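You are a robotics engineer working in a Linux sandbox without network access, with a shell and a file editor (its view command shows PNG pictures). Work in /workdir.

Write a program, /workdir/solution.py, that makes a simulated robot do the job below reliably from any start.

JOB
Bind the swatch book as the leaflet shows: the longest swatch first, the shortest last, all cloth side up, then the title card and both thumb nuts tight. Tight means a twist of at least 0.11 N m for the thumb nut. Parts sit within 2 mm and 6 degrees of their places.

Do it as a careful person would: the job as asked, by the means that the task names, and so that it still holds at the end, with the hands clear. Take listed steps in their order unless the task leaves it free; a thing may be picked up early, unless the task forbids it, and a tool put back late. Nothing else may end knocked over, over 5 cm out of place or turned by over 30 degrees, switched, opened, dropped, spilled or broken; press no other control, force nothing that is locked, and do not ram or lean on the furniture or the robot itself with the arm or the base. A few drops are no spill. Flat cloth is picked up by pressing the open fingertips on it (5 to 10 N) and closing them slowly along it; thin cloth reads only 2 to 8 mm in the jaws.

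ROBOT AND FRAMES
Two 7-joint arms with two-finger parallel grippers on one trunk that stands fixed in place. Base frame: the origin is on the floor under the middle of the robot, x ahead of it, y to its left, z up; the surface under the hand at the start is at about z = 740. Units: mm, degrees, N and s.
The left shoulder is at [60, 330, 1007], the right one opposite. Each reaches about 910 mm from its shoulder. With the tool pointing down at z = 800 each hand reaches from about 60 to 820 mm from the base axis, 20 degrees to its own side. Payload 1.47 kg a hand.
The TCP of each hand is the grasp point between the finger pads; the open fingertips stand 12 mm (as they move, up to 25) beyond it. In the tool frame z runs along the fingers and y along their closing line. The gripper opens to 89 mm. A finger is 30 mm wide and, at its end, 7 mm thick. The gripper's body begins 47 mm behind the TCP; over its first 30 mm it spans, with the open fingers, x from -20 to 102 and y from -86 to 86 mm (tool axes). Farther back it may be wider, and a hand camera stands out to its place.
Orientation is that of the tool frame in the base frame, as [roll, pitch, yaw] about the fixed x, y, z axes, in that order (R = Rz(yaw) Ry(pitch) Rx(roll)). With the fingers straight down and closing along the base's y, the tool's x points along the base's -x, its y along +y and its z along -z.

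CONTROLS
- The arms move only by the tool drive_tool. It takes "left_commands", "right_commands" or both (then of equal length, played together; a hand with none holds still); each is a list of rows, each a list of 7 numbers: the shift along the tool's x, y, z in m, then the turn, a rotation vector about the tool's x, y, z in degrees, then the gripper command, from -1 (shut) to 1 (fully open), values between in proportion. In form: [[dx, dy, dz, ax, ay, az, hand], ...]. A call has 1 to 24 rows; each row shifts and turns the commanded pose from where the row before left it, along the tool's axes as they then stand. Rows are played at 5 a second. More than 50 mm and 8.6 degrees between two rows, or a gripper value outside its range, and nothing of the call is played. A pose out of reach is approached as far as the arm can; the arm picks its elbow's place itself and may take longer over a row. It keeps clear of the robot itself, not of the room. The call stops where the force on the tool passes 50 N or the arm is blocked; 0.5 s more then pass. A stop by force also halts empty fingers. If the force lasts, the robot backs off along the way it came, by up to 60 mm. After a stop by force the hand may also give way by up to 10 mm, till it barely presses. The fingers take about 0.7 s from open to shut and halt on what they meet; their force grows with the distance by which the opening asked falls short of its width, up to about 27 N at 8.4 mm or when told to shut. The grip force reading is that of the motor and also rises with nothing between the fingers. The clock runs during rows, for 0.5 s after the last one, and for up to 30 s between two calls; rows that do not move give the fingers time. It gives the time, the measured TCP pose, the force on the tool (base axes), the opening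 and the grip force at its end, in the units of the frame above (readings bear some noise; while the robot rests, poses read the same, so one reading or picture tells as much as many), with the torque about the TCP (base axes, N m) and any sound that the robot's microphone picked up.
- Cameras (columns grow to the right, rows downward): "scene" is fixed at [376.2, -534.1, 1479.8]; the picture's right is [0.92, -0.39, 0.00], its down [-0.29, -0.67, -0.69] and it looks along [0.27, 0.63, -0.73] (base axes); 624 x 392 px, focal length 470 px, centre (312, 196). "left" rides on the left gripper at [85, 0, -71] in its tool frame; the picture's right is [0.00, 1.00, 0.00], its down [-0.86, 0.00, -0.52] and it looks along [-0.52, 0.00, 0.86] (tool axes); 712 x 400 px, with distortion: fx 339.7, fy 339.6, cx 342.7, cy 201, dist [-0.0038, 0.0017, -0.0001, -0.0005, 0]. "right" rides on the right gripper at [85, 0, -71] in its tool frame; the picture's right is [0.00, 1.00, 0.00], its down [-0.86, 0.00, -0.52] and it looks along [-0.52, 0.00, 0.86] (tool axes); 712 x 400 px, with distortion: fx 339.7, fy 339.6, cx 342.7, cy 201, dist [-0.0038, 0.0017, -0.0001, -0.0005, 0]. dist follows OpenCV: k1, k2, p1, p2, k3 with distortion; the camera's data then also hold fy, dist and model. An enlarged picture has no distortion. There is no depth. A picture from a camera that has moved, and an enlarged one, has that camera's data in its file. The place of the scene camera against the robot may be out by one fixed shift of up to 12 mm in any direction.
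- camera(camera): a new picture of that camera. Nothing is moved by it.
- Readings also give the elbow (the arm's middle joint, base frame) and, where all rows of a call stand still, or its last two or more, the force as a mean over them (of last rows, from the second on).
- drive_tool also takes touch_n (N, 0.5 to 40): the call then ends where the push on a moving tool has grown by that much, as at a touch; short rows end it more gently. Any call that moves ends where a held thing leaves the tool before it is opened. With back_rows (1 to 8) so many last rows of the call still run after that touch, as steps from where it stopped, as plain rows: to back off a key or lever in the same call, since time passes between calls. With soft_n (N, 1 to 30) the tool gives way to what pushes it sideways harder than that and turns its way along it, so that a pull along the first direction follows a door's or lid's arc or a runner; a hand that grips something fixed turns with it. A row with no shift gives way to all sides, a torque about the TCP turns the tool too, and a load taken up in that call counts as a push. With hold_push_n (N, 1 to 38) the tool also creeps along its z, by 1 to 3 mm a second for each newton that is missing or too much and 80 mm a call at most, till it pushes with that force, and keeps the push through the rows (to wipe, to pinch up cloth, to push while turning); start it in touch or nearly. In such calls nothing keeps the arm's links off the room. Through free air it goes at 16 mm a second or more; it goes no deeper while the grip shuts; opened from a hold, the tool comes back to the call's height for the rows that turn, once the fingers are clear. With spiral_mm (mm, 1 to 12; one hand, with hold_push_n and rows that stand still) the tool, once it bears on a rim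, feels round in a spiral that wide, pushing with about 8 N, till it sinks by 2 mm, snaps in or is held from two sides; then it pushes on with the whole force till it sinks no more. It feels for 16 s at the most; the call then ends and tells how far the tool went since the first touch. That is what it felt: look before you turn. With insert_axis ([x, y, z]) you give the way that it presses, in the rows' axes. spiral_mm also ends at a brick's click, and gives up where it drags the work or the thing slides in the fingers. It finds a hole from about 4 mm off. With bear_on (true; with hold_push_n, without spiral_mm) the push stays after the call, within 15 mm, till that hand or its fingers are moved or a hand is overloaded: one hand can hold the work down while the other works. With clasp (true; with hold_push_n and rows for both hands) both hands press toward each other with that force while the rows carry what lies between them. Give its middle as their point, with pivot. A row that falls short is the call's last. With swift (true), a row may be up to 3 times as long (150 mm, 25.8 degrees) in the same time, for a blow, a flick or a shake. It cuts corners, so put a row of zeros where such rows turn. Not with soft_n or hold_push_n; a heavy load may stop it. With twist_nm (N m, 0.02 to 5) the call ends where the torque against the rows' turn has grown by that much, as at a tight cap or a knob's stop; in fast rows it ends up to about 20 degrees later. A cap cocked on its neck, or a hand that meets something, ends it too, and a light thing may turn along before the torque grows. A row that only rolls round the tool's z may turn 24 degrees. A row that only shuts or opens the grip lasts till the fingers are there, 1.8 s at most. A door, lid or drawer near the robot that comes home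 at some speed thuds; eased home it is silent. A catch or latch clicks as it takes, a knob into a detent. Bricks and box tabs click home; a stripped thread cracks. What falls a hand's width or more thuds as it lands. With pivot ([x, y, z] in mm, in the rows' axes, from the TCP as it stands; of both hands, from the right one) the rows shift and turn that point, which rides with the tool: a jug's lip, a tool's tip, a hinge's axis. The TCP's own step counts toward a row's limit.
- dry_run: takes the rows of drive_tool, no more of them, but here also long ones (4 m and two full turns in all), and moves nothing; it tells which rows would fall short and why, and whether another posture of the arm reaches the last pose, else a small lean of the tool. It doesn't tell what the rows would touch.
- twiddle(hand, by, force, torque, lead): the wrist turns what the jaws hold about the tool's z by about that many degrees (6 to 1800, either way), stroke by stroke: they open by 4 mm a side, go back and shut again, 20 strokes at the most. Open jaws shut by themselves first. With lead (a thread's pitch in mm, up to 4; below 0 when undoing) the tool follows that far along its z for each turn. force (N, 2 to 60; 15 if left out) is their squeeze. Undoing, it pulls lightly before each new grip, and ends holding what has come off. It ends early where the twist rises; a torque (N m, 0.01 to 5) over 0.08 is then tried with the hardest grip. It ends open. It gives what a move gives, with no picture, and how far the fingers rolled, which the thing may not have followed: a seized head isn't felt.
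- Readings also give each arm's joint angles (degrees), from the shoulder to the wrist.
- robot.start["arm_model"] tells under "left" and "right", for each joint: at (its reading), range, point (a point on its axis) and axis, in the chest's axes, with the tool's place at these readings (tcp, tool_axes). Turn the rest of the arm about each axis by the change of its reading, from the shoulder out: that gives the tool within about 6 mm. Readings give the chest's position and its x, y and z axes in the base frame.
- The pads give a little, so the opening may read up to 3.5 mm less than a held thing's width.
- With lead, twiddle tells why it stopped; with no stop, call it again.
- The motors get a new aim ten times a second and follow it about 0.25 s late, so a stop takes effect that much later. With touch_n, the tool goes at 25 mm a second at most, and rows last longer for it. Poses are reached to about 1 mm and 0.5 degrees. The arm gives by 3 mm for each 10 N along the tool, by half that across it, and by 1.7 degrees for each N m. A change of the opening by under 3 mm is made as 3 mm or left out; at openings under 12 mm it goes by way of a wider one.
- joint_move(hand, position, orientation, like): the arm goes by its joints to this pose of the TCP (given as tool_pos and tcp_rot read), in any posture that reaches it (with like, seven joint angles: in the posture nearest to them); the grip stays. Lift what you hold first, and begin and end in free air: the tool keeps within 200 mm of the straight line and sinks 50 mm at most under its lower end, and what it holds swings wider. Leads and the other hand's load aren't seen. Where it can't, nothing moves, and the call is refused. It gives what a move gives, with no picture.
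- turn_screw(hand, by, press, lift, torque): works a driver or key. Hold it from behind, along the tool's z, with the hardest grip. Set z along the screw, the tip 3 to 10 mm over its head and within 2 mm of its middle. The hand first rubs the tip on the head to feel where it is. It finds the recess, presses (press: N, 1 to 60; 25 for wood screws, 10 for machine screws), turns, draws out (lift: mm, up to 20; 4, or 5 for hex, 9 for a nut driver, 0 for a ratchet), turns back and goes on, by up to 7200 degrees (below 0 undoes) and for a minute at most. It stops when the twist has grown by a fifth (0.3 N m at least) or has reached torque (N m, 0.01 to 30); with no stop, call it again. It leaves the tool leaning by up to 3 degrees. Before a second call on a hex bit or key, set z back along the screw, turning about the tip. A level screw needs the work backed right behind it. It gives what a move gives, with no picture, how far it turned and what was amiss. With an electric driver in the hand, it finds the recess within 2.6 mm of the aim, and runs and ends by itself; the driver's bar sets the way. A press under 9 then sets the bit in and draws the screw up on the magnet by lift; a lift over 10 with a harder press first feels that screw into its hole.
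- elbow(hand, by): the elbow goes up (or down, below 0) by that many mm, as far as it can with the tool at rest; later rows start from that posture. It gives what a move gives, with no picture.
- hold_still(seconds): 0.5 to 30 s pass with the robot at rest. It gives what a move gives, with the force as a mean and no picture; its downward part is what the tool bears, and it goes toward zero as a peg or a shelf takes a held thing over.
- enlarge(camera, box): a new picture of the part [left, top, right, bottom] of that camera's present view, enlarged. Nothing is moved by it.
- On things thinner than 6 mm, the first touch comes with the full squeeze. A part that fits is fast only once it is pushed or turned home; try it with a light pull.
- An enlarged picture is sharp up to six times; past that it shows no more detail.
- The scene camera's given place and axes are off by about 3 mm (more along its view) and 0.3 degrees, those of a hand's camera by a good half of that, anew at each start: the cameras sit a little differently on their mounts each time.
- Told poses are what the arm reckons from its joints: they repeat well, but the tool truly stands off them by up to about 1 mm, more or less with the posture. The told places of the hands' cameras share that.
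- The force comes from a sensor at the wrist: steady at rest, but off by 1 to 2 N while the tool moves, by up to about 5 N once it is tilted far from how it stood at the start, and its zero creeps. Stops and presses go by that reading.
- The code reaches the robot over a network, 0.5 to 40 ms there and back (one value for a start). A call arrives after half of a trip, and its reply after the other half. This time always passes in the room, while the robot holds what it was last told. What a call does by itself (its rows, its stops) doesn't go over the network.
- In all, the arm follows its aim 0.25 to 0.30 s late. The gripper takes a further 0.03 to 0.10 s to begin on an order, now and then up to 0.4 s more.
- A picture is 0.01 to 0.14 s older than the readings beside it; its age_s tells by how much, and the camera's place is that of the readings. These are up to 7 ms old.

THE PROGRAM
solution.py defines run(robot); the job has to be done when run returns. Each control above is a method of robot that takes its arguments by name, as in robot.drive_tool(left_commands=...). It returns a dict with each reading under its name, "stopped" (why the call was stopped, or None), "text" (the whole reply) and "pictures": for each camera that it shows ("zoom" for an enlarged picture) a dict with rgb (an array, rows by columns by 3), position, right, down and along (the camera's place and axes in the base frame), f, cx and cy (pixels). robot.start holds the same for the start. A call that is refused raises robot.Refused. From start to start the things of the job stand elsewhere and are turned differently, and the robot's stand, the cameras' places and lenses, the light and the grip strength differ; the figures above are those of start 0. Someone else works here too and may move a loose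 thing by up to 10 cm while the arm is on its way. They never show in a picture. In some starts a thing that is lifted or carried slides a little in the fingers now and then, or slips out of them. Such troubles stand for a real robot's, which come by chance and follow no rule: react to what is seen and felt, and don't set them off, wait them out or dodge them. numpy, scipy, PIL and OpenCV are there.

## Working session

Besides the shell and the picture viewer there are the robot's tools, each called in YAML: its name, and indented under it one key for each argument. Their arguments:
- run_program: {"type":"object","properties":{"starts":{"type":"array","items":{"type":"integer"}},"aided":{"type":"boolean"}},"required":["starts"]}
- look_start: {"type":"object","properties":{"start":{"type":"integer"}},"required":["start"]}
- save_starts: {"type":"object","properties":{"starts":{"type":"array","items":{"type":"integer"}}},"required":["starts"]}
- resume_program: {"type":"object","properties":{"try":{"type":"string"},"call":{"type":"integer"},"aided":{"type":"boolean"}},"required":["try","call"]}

Start 0 reads:
time_s: 0.0
left_tool_pos: [425.6, 181.6, 1072.9]
left_tcp_rot: [180.0, 0.0, -179.9]
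left_force: [0.0, 0.0, 0.0]
left_ft_torque: [0.0, 0.0, 0.0]
left_width: 88.8
left_finger_force: 0.0
left_joint angles: [38.8, -16.9, -14.3, 116.3, -4.2, 80.1, -154.0]
left_elbow: [38.9, 363.0, 1302.0]
right_tool_pos: [412.7, -209.1, 1042.5]
right_tcp_rot: [180.0, 0.0, -180.0]
right_force: [0.0, 0.0, 0.0]
right_ft_torque: [0.0, 0.0, 0.0]
right_width: 88.8
right_finger_force: 0.0
right_joint angles: [79.7, -33.8, -47.1, 123.8, -24.4, 81.5, -138.3]
right_elbow: [73.9, -468.0, 1270.1]
chest position: [-0.1, -0.1, 1007.0]
chest axes: [[1.0, 0.0004, 0.0], [-0.0004, 1.0, 0.0], [0.0, 0.0, 1.0]]
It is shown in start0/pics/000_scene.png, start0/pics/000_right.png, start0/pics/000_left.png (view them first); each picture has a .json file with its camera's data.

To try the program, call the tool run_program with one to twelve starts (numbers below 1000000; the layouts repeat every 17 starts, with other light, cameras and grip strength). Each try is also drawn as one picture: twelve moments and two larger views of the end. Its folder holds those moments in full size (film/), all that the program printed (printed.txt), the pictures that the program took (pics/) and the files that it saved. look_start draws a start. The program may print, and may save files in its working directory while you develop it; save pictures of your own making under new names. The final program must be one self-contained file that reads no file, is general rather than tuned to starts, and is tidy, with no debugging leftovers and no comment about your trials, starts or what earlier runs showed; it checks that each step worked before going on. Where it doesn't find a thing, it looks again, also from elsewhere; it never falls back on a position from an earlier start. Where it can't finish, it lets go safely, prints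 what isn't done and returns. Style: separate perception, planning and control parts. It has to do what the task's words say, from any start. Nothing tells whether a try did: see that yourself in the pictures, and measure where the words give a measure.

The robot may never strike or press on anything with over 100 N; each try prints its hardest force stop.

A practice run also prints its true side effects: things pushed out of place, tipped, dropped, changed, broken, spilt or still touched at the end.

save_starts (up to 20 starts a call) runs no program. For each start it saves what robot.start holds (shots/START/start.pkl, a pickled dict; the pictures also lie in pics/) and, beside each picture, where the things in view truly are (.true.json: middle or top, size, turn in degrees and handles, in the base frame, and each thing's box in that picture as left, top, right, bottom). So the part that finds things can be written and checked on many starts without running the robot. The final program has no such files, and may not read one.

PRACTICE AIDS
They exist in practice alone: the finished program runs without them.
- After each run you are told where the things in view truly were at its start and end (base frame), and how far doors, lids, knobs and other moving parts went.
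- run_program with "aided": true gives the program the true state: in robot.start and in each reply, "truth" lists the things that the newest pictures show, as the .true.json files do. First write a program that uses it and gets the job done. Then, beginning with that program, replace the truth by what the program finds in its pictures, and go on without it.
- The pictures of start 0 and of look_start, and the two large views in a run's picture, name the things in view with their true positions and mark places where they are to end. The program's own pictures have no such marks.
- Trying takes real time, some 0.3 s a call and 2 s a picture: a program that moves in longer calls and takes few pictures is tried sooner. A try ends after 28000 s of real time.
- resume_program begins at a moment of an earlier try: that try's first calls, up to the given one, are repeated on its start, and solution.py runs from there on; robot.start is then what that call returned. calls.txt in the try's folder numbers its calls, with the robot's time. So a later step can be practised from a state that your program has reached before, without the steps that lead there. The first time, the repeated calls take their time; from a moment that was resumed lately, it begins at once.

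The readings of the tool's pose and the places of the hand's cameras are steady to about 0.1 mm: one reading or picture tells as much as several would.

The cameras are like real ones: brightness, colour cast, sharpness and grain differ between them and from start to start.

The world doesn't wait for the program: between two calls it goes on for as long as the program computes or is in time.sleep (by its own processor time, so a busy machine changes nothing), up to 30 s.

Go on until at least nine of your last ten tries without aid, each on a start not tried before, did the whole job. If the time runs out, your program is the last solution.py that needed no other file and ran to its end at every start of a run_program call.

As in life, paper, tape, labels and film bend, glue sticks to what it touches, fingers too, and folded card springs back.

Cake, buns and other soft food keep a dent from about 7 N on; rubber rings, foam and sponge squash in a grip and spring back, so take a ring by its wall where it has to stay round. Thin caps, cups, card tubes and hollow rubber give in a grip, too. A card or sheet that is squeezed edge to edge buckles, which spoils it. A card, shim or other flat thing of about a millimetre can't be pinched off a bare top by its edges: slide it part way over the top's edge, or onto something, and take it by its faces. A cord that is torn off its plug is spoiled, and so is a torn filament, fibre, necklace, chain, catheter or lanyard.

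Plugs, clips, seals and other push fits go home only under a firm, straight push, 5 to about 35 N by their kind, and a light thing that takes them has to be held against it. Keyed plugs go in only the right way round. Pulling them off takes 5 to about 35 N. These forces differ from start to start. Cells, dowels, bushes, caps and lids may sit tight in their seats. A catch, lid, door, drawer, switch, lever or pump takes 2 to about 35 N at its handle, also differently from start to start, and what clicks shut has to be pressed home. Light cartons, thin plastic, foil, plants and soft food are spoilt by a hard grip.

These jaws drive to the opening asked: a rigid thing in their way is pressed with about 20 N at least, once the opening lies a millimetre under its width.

```bash
cd /workdir; ls -laR . | head -50; cat start0/pics/*.json; nproc; free -g; python3 -c "import cv2, scipy, numpy; print(cv2.__version__, scipy.__version__, numpy.__version__)"
```

```text
.:
total 16
drwxr-xr-x  4 agent agent 4096 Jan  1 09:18 .
drwxr-xr-x 22 root  root  4096 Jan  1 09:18 ..
drwxr-xr-x  2 agent agent 4096 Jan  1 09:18 pics
drwxr-xr-x  3 agent agent 4096 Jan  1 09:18 start0

./pics:
total 8
drwxr-xr-x 2 agent agent 4096 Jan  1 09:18 .
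drwxr-xr-x 4 agent agent 4096 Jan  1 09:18 ..

./start0:
total 12
drwxr-xr-x 3 agent agent 4096 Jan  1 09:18 .
drwxr-xr-x 4 agent agent 4096 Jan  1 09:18 ..
drwxr-xr-x 2 agent agent 4096 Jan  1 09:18 pics

./start0/pics:
total 1132
drwxr-xr-x 2 agent agent   4096 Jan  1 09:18 .
drwxr-xr-x 3 agent agent   4096 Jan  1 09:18 ..
-rw-r--r-- 1 agent agent    272 Jan  1  1970 000_left.json
-rw-r--r-- 1 agent agent 365149 Jan  1  1970 000_left.png
-rw-r--r-- 1 agent agent    273 Jan  1  1970 000_right.json
-rw-r--r-- 1 agent agent 405693 Jan  1  1970 000_right.png
-rw-r--r-- 1 agent agent    196 Jan  1  1970 000_scene.json
-rw-r--r-- 1 agent agent 357583 Jan  1  1970 000_scene.png
{"position": [341.2, 181.5, 1143.0], "right": [-0.0011, 1.0, 0.0001], "down": [0.8566, 0.0009, 0.5159], "along": [0.5159, 0.0007, -0.8566], "f": 339.7, "cx": 342.7, "cy": 201.0, "fy": 339.6, "dist": [-0.0038, 0.0017, -0.0001, -0.0005, 0], "model": "radial", "age_s": 0.09}{"position": [327.6, -208.8, 1113.1], "right": [0.0006, 1.0, -0.0007], "down": [0.8566, -0.0002, 0.516], "along": [0.516, -0.001, -0.8566], "f": 339.7, "cx": 342.7, "cy": 201.0, "fy": 339.6, "dist": [-0.0038, 0.0017, -0.0001, -0.0005, 0], "model": "radial", "age_s": 0.078}{"position": [376.2, -534.1, 1479.8], "right": [0.919, -0.3943, 0.0], "down": [-0.2864, -0.6674, -0.6874], "along": [0.2711, 0.6317, -0.7263], "f": 469.7, "cx": 312.0, "cy": 196.0, "age_s": 0.087}2
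               total        used        free      shared  buff/cache   available
Mem:               3           0           3           0           0           3
Swap:              0           0           0
4.12.0 1.16.1 2.3.5
```

View /workdir/start0/pics/000_scene.png

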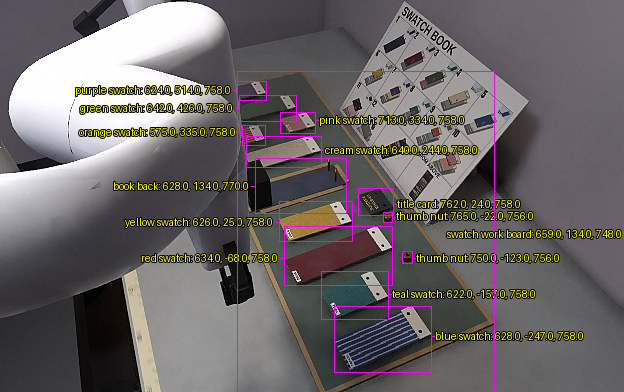

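View /workdir/start0/pics/000_right.png

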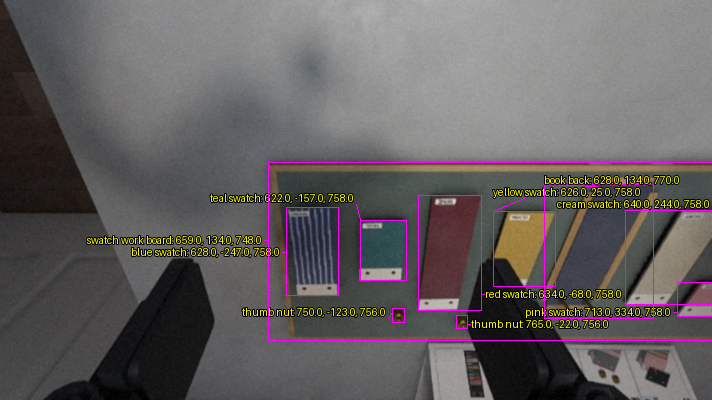

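View /workdir/start0/pics/000_left.png

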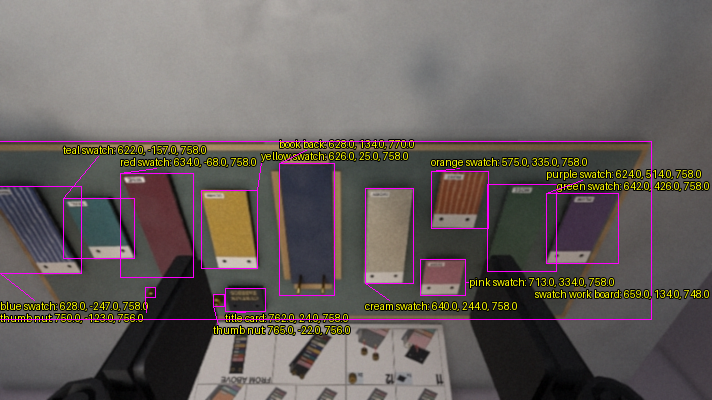

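save_starts:
  starts: [0,1,2,3,4,5,6,7,8,9,10,11,12,13,14,15,16]

```text
shots/0: start.pkl, pics/000_scene.true.json, pics/000_right.true.json, pics/000_left.true.json
shots/1: start.pkl, pics/000_scene.true.json, pics/000_right.true.json, pics/000_left.true.json
shots/2: start.pkl, pics/000_scene.true.json, pics/000_right.true.json, pics/000_left.true.json
shots/3: start.pkl, pics/000_scene.true.json, pics/000_right.true.json, pics/000_left.true.json
shots/4: start.pkl, pics/000_scene.true.json, pics/000_right.true.json, pics/000_left.true.json
shots/5: start.pkl, pics/000_scene.true.json, pics/000_right.true.json, pics/000_left.true.json
shots/6: start.pkl, pics/000_scene.true.json, pics/000_right.true.json, pics/000_left.true.json
shots/7: start.pkl, pics/000_scene.true.json, pics/000_right.true.json, pics/000_left.true.json
shots/8: start.pkl, pics/000_scene.true.json, pics/000_right.true.json, pics/000_left.true.json
shots/9: start.pkl, pics/000_scene.true.json, pics/000_right.true.json, pics/000_left.true.json
shots/10: start.pkl, pics/000_scene.true.json, pics/000_right.true.json, pics/000_left.true.json
shots/11: start.pkl, pics/000_scene.true.json, pics/000_right.true.json, pics/000_left.true.json
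shots/12: start.pkl, pics/000_scene.true.json, pics/000_right.true.json, pics/000_left.true.json
shots/13: start.pkl, pics/000_scene.true.json, pics/000_right.true.json, pics/000_left.true.json
shots/14: start.pkl, pics/000_scene.true.json, pics/000_right.true.json, pics/000_left.true.json
shots/15: start.pkl, pics/000_scene.true.json, pics/000_right.true.json, pics/000_left.true.json
shots/16: start.pkl, pics/000_scene.true.json, pics/000_right.true.json, pics/000_left.true.json
```

look_start:
  start: 1

```text
time_s: 0.0
left_tool_pos: [439.0, 146.6, 1057.7]
left_tcp_rot: [-180.0, 0.0, -180.0]
left_force: [0.0, 0.0, 0.0]
left_ft_torque: [0.0, 0.0, 0.0]
left_width: 88.9
left_finger_force: 0.1
left_joint angles: [40.4, -11.6, -13.1, 114.0, -2.7, 77.3, -151.8]
left_elbow: [61.0, 345.0, 1304.0]
right_tool_pos: [398.9, -234.7, 1061.0]
right_tcp_rot: [180.0, 0.1, -180.0]
right_force: [0.0, 0.0, 0.0]
right_ft_torque: [0.0, 0.0, 0.0]
right_width: 88.9
right_finger_force: 0.0
right_joint angles: [76.0, -38.5, -43.6, 124.0, -25.6, 86.3, -138.9]
right_elbow: [57.8, -487.0, 1260.0]
chest position: [0.1, -0.0, 1006.9]
chest axes: [[1.0, 0.0004, 0.0], [-0.0004, 1.0, 0.0], [0.0, 0.0, 1.0]]
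pictures: runs/002_start1/pics/000_scene.png, runs/002_start1/pics/000_right.png, runs/002_start1/pics/000_left.png
```

```bash
cd /workdir; python3 -c "
import json,pickle
for c in ['scene','left']:
    d=json.load(open(f'shots/0/pics/000_{c}.true.json'))
    print(type(d))
    for t in (d if isinstance(d,list) else d.items()): print(t)
s=pickle.load(open('shots/0/start.pkl','rb'))
for k,v in s.items():
    if k!='pictures': print(k,v)
print({k:list(v.keys()) for k,v in s['pictures'].items()})
"
```

```text
<class 'dict'>
('time_s', 0.0)
('things', [{'name': 'red swatch', 'centre': [634.0, -68.0, 758.0], 'size': [58.0, 198.0, 3.0], 'yaw': -88.0, 'tilt': 0, 'foot_top_z': [757.0, 760.0], 'box': [284, 226, 392, 285]}, {'name': 'green swatch', 'centre': [642.0, 426.0, 758.0], 'size': [58.0, 182.0, 3.0], 'yaw': -91.0, 'tilt': 0, 'foot_top_z': [757.0, 760.0], 'box': [239, 95, 296, 121]}, {'name': 'cream swatch', 'centre': [640.0, 244.0, 758.0], 'size': [58.0, 166.0, 3.0], 'yaw': -89.0, 'tilt': 0, 'foot_top_z': [757.0, 760.0], 'box': [246, 136, 321, 167]}, {'name': 'blue swatch', 'centre': [628.0, -247.0, 758.0], 'size': [58.0, 150.0, 3.0], 'yaw': -88.0, 'tilt': 0, 'foot_top_z': [757.0, 760.0], 'box': [334, 306, 431, 372]}, {'name': 'yellow swatch', 'centre': [626.0, 25.0, 758.0], 'size': [58.0, 134.0, 3.0], 'yaw': -91.0, 'tilt': 0, 'foot_top_z': [757.0, 760.0], 'box': [279, 201, 352, 241]}, {'name': 'purple swatch', 'centre': [624.0, 514.0, 758.0], 'size': [58.0, 118.0, 3.0], 'yaw': -89.0, 'tilt': 0, 'foot_top_z': [757.0, 760.0], 'box': [237, 81, 266, 100]}, {'name': 'teal swatch', 'centre': [622.0, -157.0, 758.0], 'size': [58.0, 102.0, 3.0], 'yaw': -88.0, 'tilt': 0, 'foot_top_z': [757.0, 760.0], 'box': [321, 271, 388, 319]}, {'name': 'orange swatch', 'centre': [575.0, 335.0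, 758.0], 'size': [58.0, 86.0, 3.0], 'yaw': -91.0, 'tilt': 0, 'foot_top_z': [757.0, 760.0], 'box': [242, 125, 265, 145]}, {'name': 'pink swatch', 'centre': [713.0, 334.0, 758.0], 'size': [58.0, 70.0, 3.0], 'yaw': -89.0, 'tilt': 0, 'foot_top_z': [757.0, 760.0], 'box': [280, 112, 315, 133]}, {'name': 'title card', 'centre': [762.0, 24.0, 758.0], 'size': [58.0, 52.0, 3.0], 'yaw': -90.0, 'tilt': 0, 'foot_top_z': [757.0, 760.0], 'box': [358, 188, 393, 215]}, {'name': 'thumb nut', 'centre': [750.0, -123.0, 756.0], 'size': [17.0, 17.0, 14.0], 'yaw': -96.0, 'tilt': 0, 'foot_top_z': [749.0, 763.0], 'box': [402, 251, 412, 263]}, {'name': 'thumb nut', 'centre': [765.0, -22.0, 756.0], 'size': [17.0, 17.0, 14.0], 'yaw': 91.0, 'tilt': 0, 'foot_top_z': [749.0, 763.0], 'box': [383, 212, 392, 222]}, {'name': 'book back', 'centre': [628.0, 134.0, 770.0], 'size': [68.0, 208.0, 42.0], 'yaw': -90.0, 'tilt': 0, 'foot_top_z': [749.0, 790.0], 'box': [255, 158, 346, 213]}, {'name': 'swatch work board', 'centre': [659.0, 134.0, 748.0], 'size': [860.0, 320.0, 17.0], 'yaw': -90.0, 'tilt': 0, 'foot_top_z': [740.0, 757.0], 'box': [237, 71, 494, 392]}])
<class 'dict'>
('time_s', 0.0)
('things', [{'name': 'red swatch', 'centre': [634.0, -68.0, 758.0], 'size': [58.0, 198.0, 3.0], 'yaw': -88.0, 'tilt': 0, 'foot_top_z': [757.0, 760.0], 'box': [120, 173, 193, 277]}, {'name': 'green swatch', 'centre': [642.0, 426.0, 758.0], 'size': [58.0, 182.0, 3.0], 'yaw': -91.0, 'tilt': 0, 'foot_top_z': [757.0, 760.0], 'box': [487, 184, 556, 271]}, {'name': 'cream swatch', 'centre': [640.0, 244.0, 758.0], 'size': [58.0, 166.0, 3.0], 'yaw': -89.0, 'tilt': 0, 'foot_top_z': [757.0, 760.0], 'box': [365, 188, 413, 283]}, {'name': 'blue swatch', 'centre': [628.0, -247.0, 758.0], 'size': [58.0, 150.0, 3.0], 'yaw': -88.0, 'tilt':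 0, 'foot_top_z': [757.0, 760.0], 'box': [-13, 186, 81, 273]}, {'name': 'yellow swatch', 'centre': [626.0, 25.0, 758.0], 'size': [58.0, 134.0, 3.0], 'yaw': -91.0, 'tilt': 0, 'foot_top_z': [757.0, 760.0], 'box': [201, 190, 257, 268]}, {'name': 'purple swatch', 'centre': [624.0, 514.0, 758.0], 'size': [58.0, 118.0, 3.0], 'yaw': -89.0, 'tilt': 0, 'foot_top_z': [757.0, 760.0], 'box': [546, 193, 618, 263]}, {'name': 'teal swatch', 'centre': [622.0, -157.0, 758.0], 'size': [58.0, 102.0, 3.0], 'yaw': -88.0, 'tilt': 0, 'foot_top_z': [757.0, 760.0], 'box': [63, 198, 134, 258]}, {'name': 'orange swatch', 'centre': [575.0, 335.0, 758.0], 'size': [58.0, 86.0, 3.0], 'yaw': -91.0, 'tilt': 0, 'foot_top_z': [757.0, 760.0], 'box': [431, 171, 488, 228]}, {'name': 'pink swatch', 'centre': [713.0, 334.0, 758.0], 'size': [58.0, 70.0, 3.0], 'yaw': -89.0, 'tilt': 0, 'foot_top_z': [757.0, 760.0], 'box': [420, 259, 465, 295]}, {'name': 'title card', 'centre': [762.0, 24.0, 758.0], 'size': [58.0, 52.0, 3.0], 'yaw': -90.0, 'tilt': 0, 'foot_top_z': [757.0, 760.0], 'box': [225, 288, 265, 311]}, {'name': 'thumb nut', 'centre': [750.0, -123.0, 756.0], 'size': [17.0, 17.0, 14.0], 'yaw': -96.0, 'tilt': 0, 'foot_top_z': [749.0, 763.0], 'box': [145, 287, 155, 297]}, {'name': 'thumb nut', 'centre': [765.0, -22.0, 756.0], 'size': [17.0, 17.0, 14.0], 'yaw': 91.0, 'tilt': 0, 'foot_top_z': [749.0, 763.0], 'box': [213, 294, 224, 306]}, {'name': 'book back', 'centre': [628.0, 134.0, 770.0], 'size': [68.0, 208.0, 42.0], 'yaw': -90.0, 'tilt': 0, 'foot_top_z': [749.0, 790.0], 'box': [279, 163, 334, 295]}, {'name': 'swatch work board', 'centre': [659.0, 134.0, 748.0], 'size': [860.0, 320.0, 17.0], 'yaw': -90.0, 'tilt': 0, 'foot_top_z': [740.0, 757.0], 'box': [-32, 141, 651, 319]}])
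stopped None
text time_s: 0.0
left_tool_pos: [425.6, 181.6, 1072.9]
left_tcp_rot: [180.0, 0.0, -179.9]
left_force: [0.0, 0.0, 0.0]
left_ft_torque: [0.0, 0.0, 0.0]
left_width: 88.8
left_finger_force: 0.0
left_joint angles: [38.8, -16.9, -14.3, 116.3, -4.2, 80.1, -154.0]
left_elbow: [38.9, 363.0, 1302.0]
right_tool_pos: [412.7, -209.1, 1042.5]
right_tcp_rot: [180.0, 0.0, -180.0]
right_force: [0.0, 0.0, 0.0]
right_ft_torque: [0.0, 0.0, 0.0]
right_width: 88.8
right_finger_force: 0.0
right_joint angles: [79.7, -33.8, -47.1, 123.8, -24.4, 81.5, -138.3]
right_elbow: [73.9, -468.0, 1270.1]
chest position: [-0.1, -0.1, 1007.0]
chest axes: [[1.0, 0.0004, 0.0], [-0.0004, 1.0, 0.0], [0.0, 0.0, 1.0]]
time_s 0.0
left_tool_pos [425.6, 181.6, 1072.9]
left_tcp_rot [180.0, 0.0, -179.9]
left_force [0.0, 0.0, 0.0]
left_ft_torque [0.0, 0.0, 0.0]
left_width 88.8
left_finger_force 0.0
left_joint angles [38.8, -16.9, -14.3, 116.3, -4.2, 80.1, -154.0]
left_elbow [38.9, 363.0, 1302.0]
right_tool_pos [412.7, -209.1, 1042.5]
right_tcp_rot [180.0, 0.0, -180.0]
right_force [0.0, 0.0, 0.0]
right_ft_torque [0.0, 0.0, 0.0]
right_width 88.8
right_finger_force 0.0
right_joint angles [79.7, -33.8, -47.1, 123.8, -24.4, 81.5, -138.3]
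right_elbow [73.9, -468.0, 1270.1]
chest position [-0.1, -0.1, 1007.0]
chest axes [[1.0, 0.0004, 0.0], [-0.0004, 1.0, 0.0], [0.0, 0.0, 1.0]]
arm_model {'left': {'at': [38.85, -16.91, -14.25, 116.32, -4.16, 80.15, -154.04], 'range': [[-175.0, 175.0], [-116.0, 118.0], [-175.0, 175.0], [-3.0, 181.0], [-175.0, 175.0], [-95.0, 178.0], [-175.0, 175.0]], 'point': [[60.0, 330.0, 0.0], [60.0, 330.0, 0.0], [-6.4, 383.5, 280.3], [39.6, 363.0, 295.1], [357.6, 214.9, 312.5], [357.6, 214.9, 312.5], [425.9, 181.7, 215.5]], 'axis': [[0.0, 0.0, -1.0], [0.6273, 0.7788, 0.0], [0.2266, -0.1825, -0.9567], [0.4245, 0.9026, -0.0716], [-0.8862, 0.4304, 0.1715], [0.4368, 0.8996, -0.0001], [0.0004, -0.0001, 1.0]], 'slides': [False, False, False, False, False, False, False], 'tcp': [425.8, 181.7, 65.7], 'tool_axes': [[-1.0, -0.0011, 0.0004], [-0.0011, 1.0, 0.0001], [-0.0004, 0.0001, -1.0]]}, 'right': {'at': [79.69, -33.79, -47.15, 123.84, -24.36, 81.49, -138.28], 'range': [[-175.0, 175.0], [-116.0, 118.0], [-175.0, 175.0], [-3.0, 181.0], [-175.0, 175.0], [-95.0, 178.0], [-175.0, 175.0]], 'point': [[60.0, -330.0, 0.0], [60.0, -330.0, 0.0], [30.8, -490.3, 243.5], [74.0, -468.0, 263.4], [356.1, -259.7, 282.3], [356.1, -259.7, 282.3], [412.8, -209.2, 185.3]], 'axis': [[0.0, 0.0, 1.0], [-0.9838, 0.179, 0.0], [-0.0996, -0.5472, 0.8311], [-0.5601, 0.7212, 0.4078], [0.7386, 0.6576, -0.1485], [-0.665, 0.7469, -0.0002], [-0.0002, -0.0005, -1.0]], 'slides': [False, False, False, False, False, False, False], 'tcp': [412.8, -209.3, 35.5], 'tool_axes': [[-1.0, 0.0006, 0.0002], [0.0006, 1.0, -0.0005], [-0.0002, -0.0005, -1.0]]}}
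{'scene': ['position', 'right', 'down', 'along', 'f', 'cx', 'cy', 'age_s', 'rgb'], 'right': ['position', 'right', 'down', 'along', 'f', 'cx', 'cy', 'fy', 'dist', 'model', 'age_s', 'rgb'], 'left': ['position', 'right', 'down', 'along', 'f', 'cx', 'cy', 'fy', 'dist', 'model', 'age_s', 'rgb']}
```

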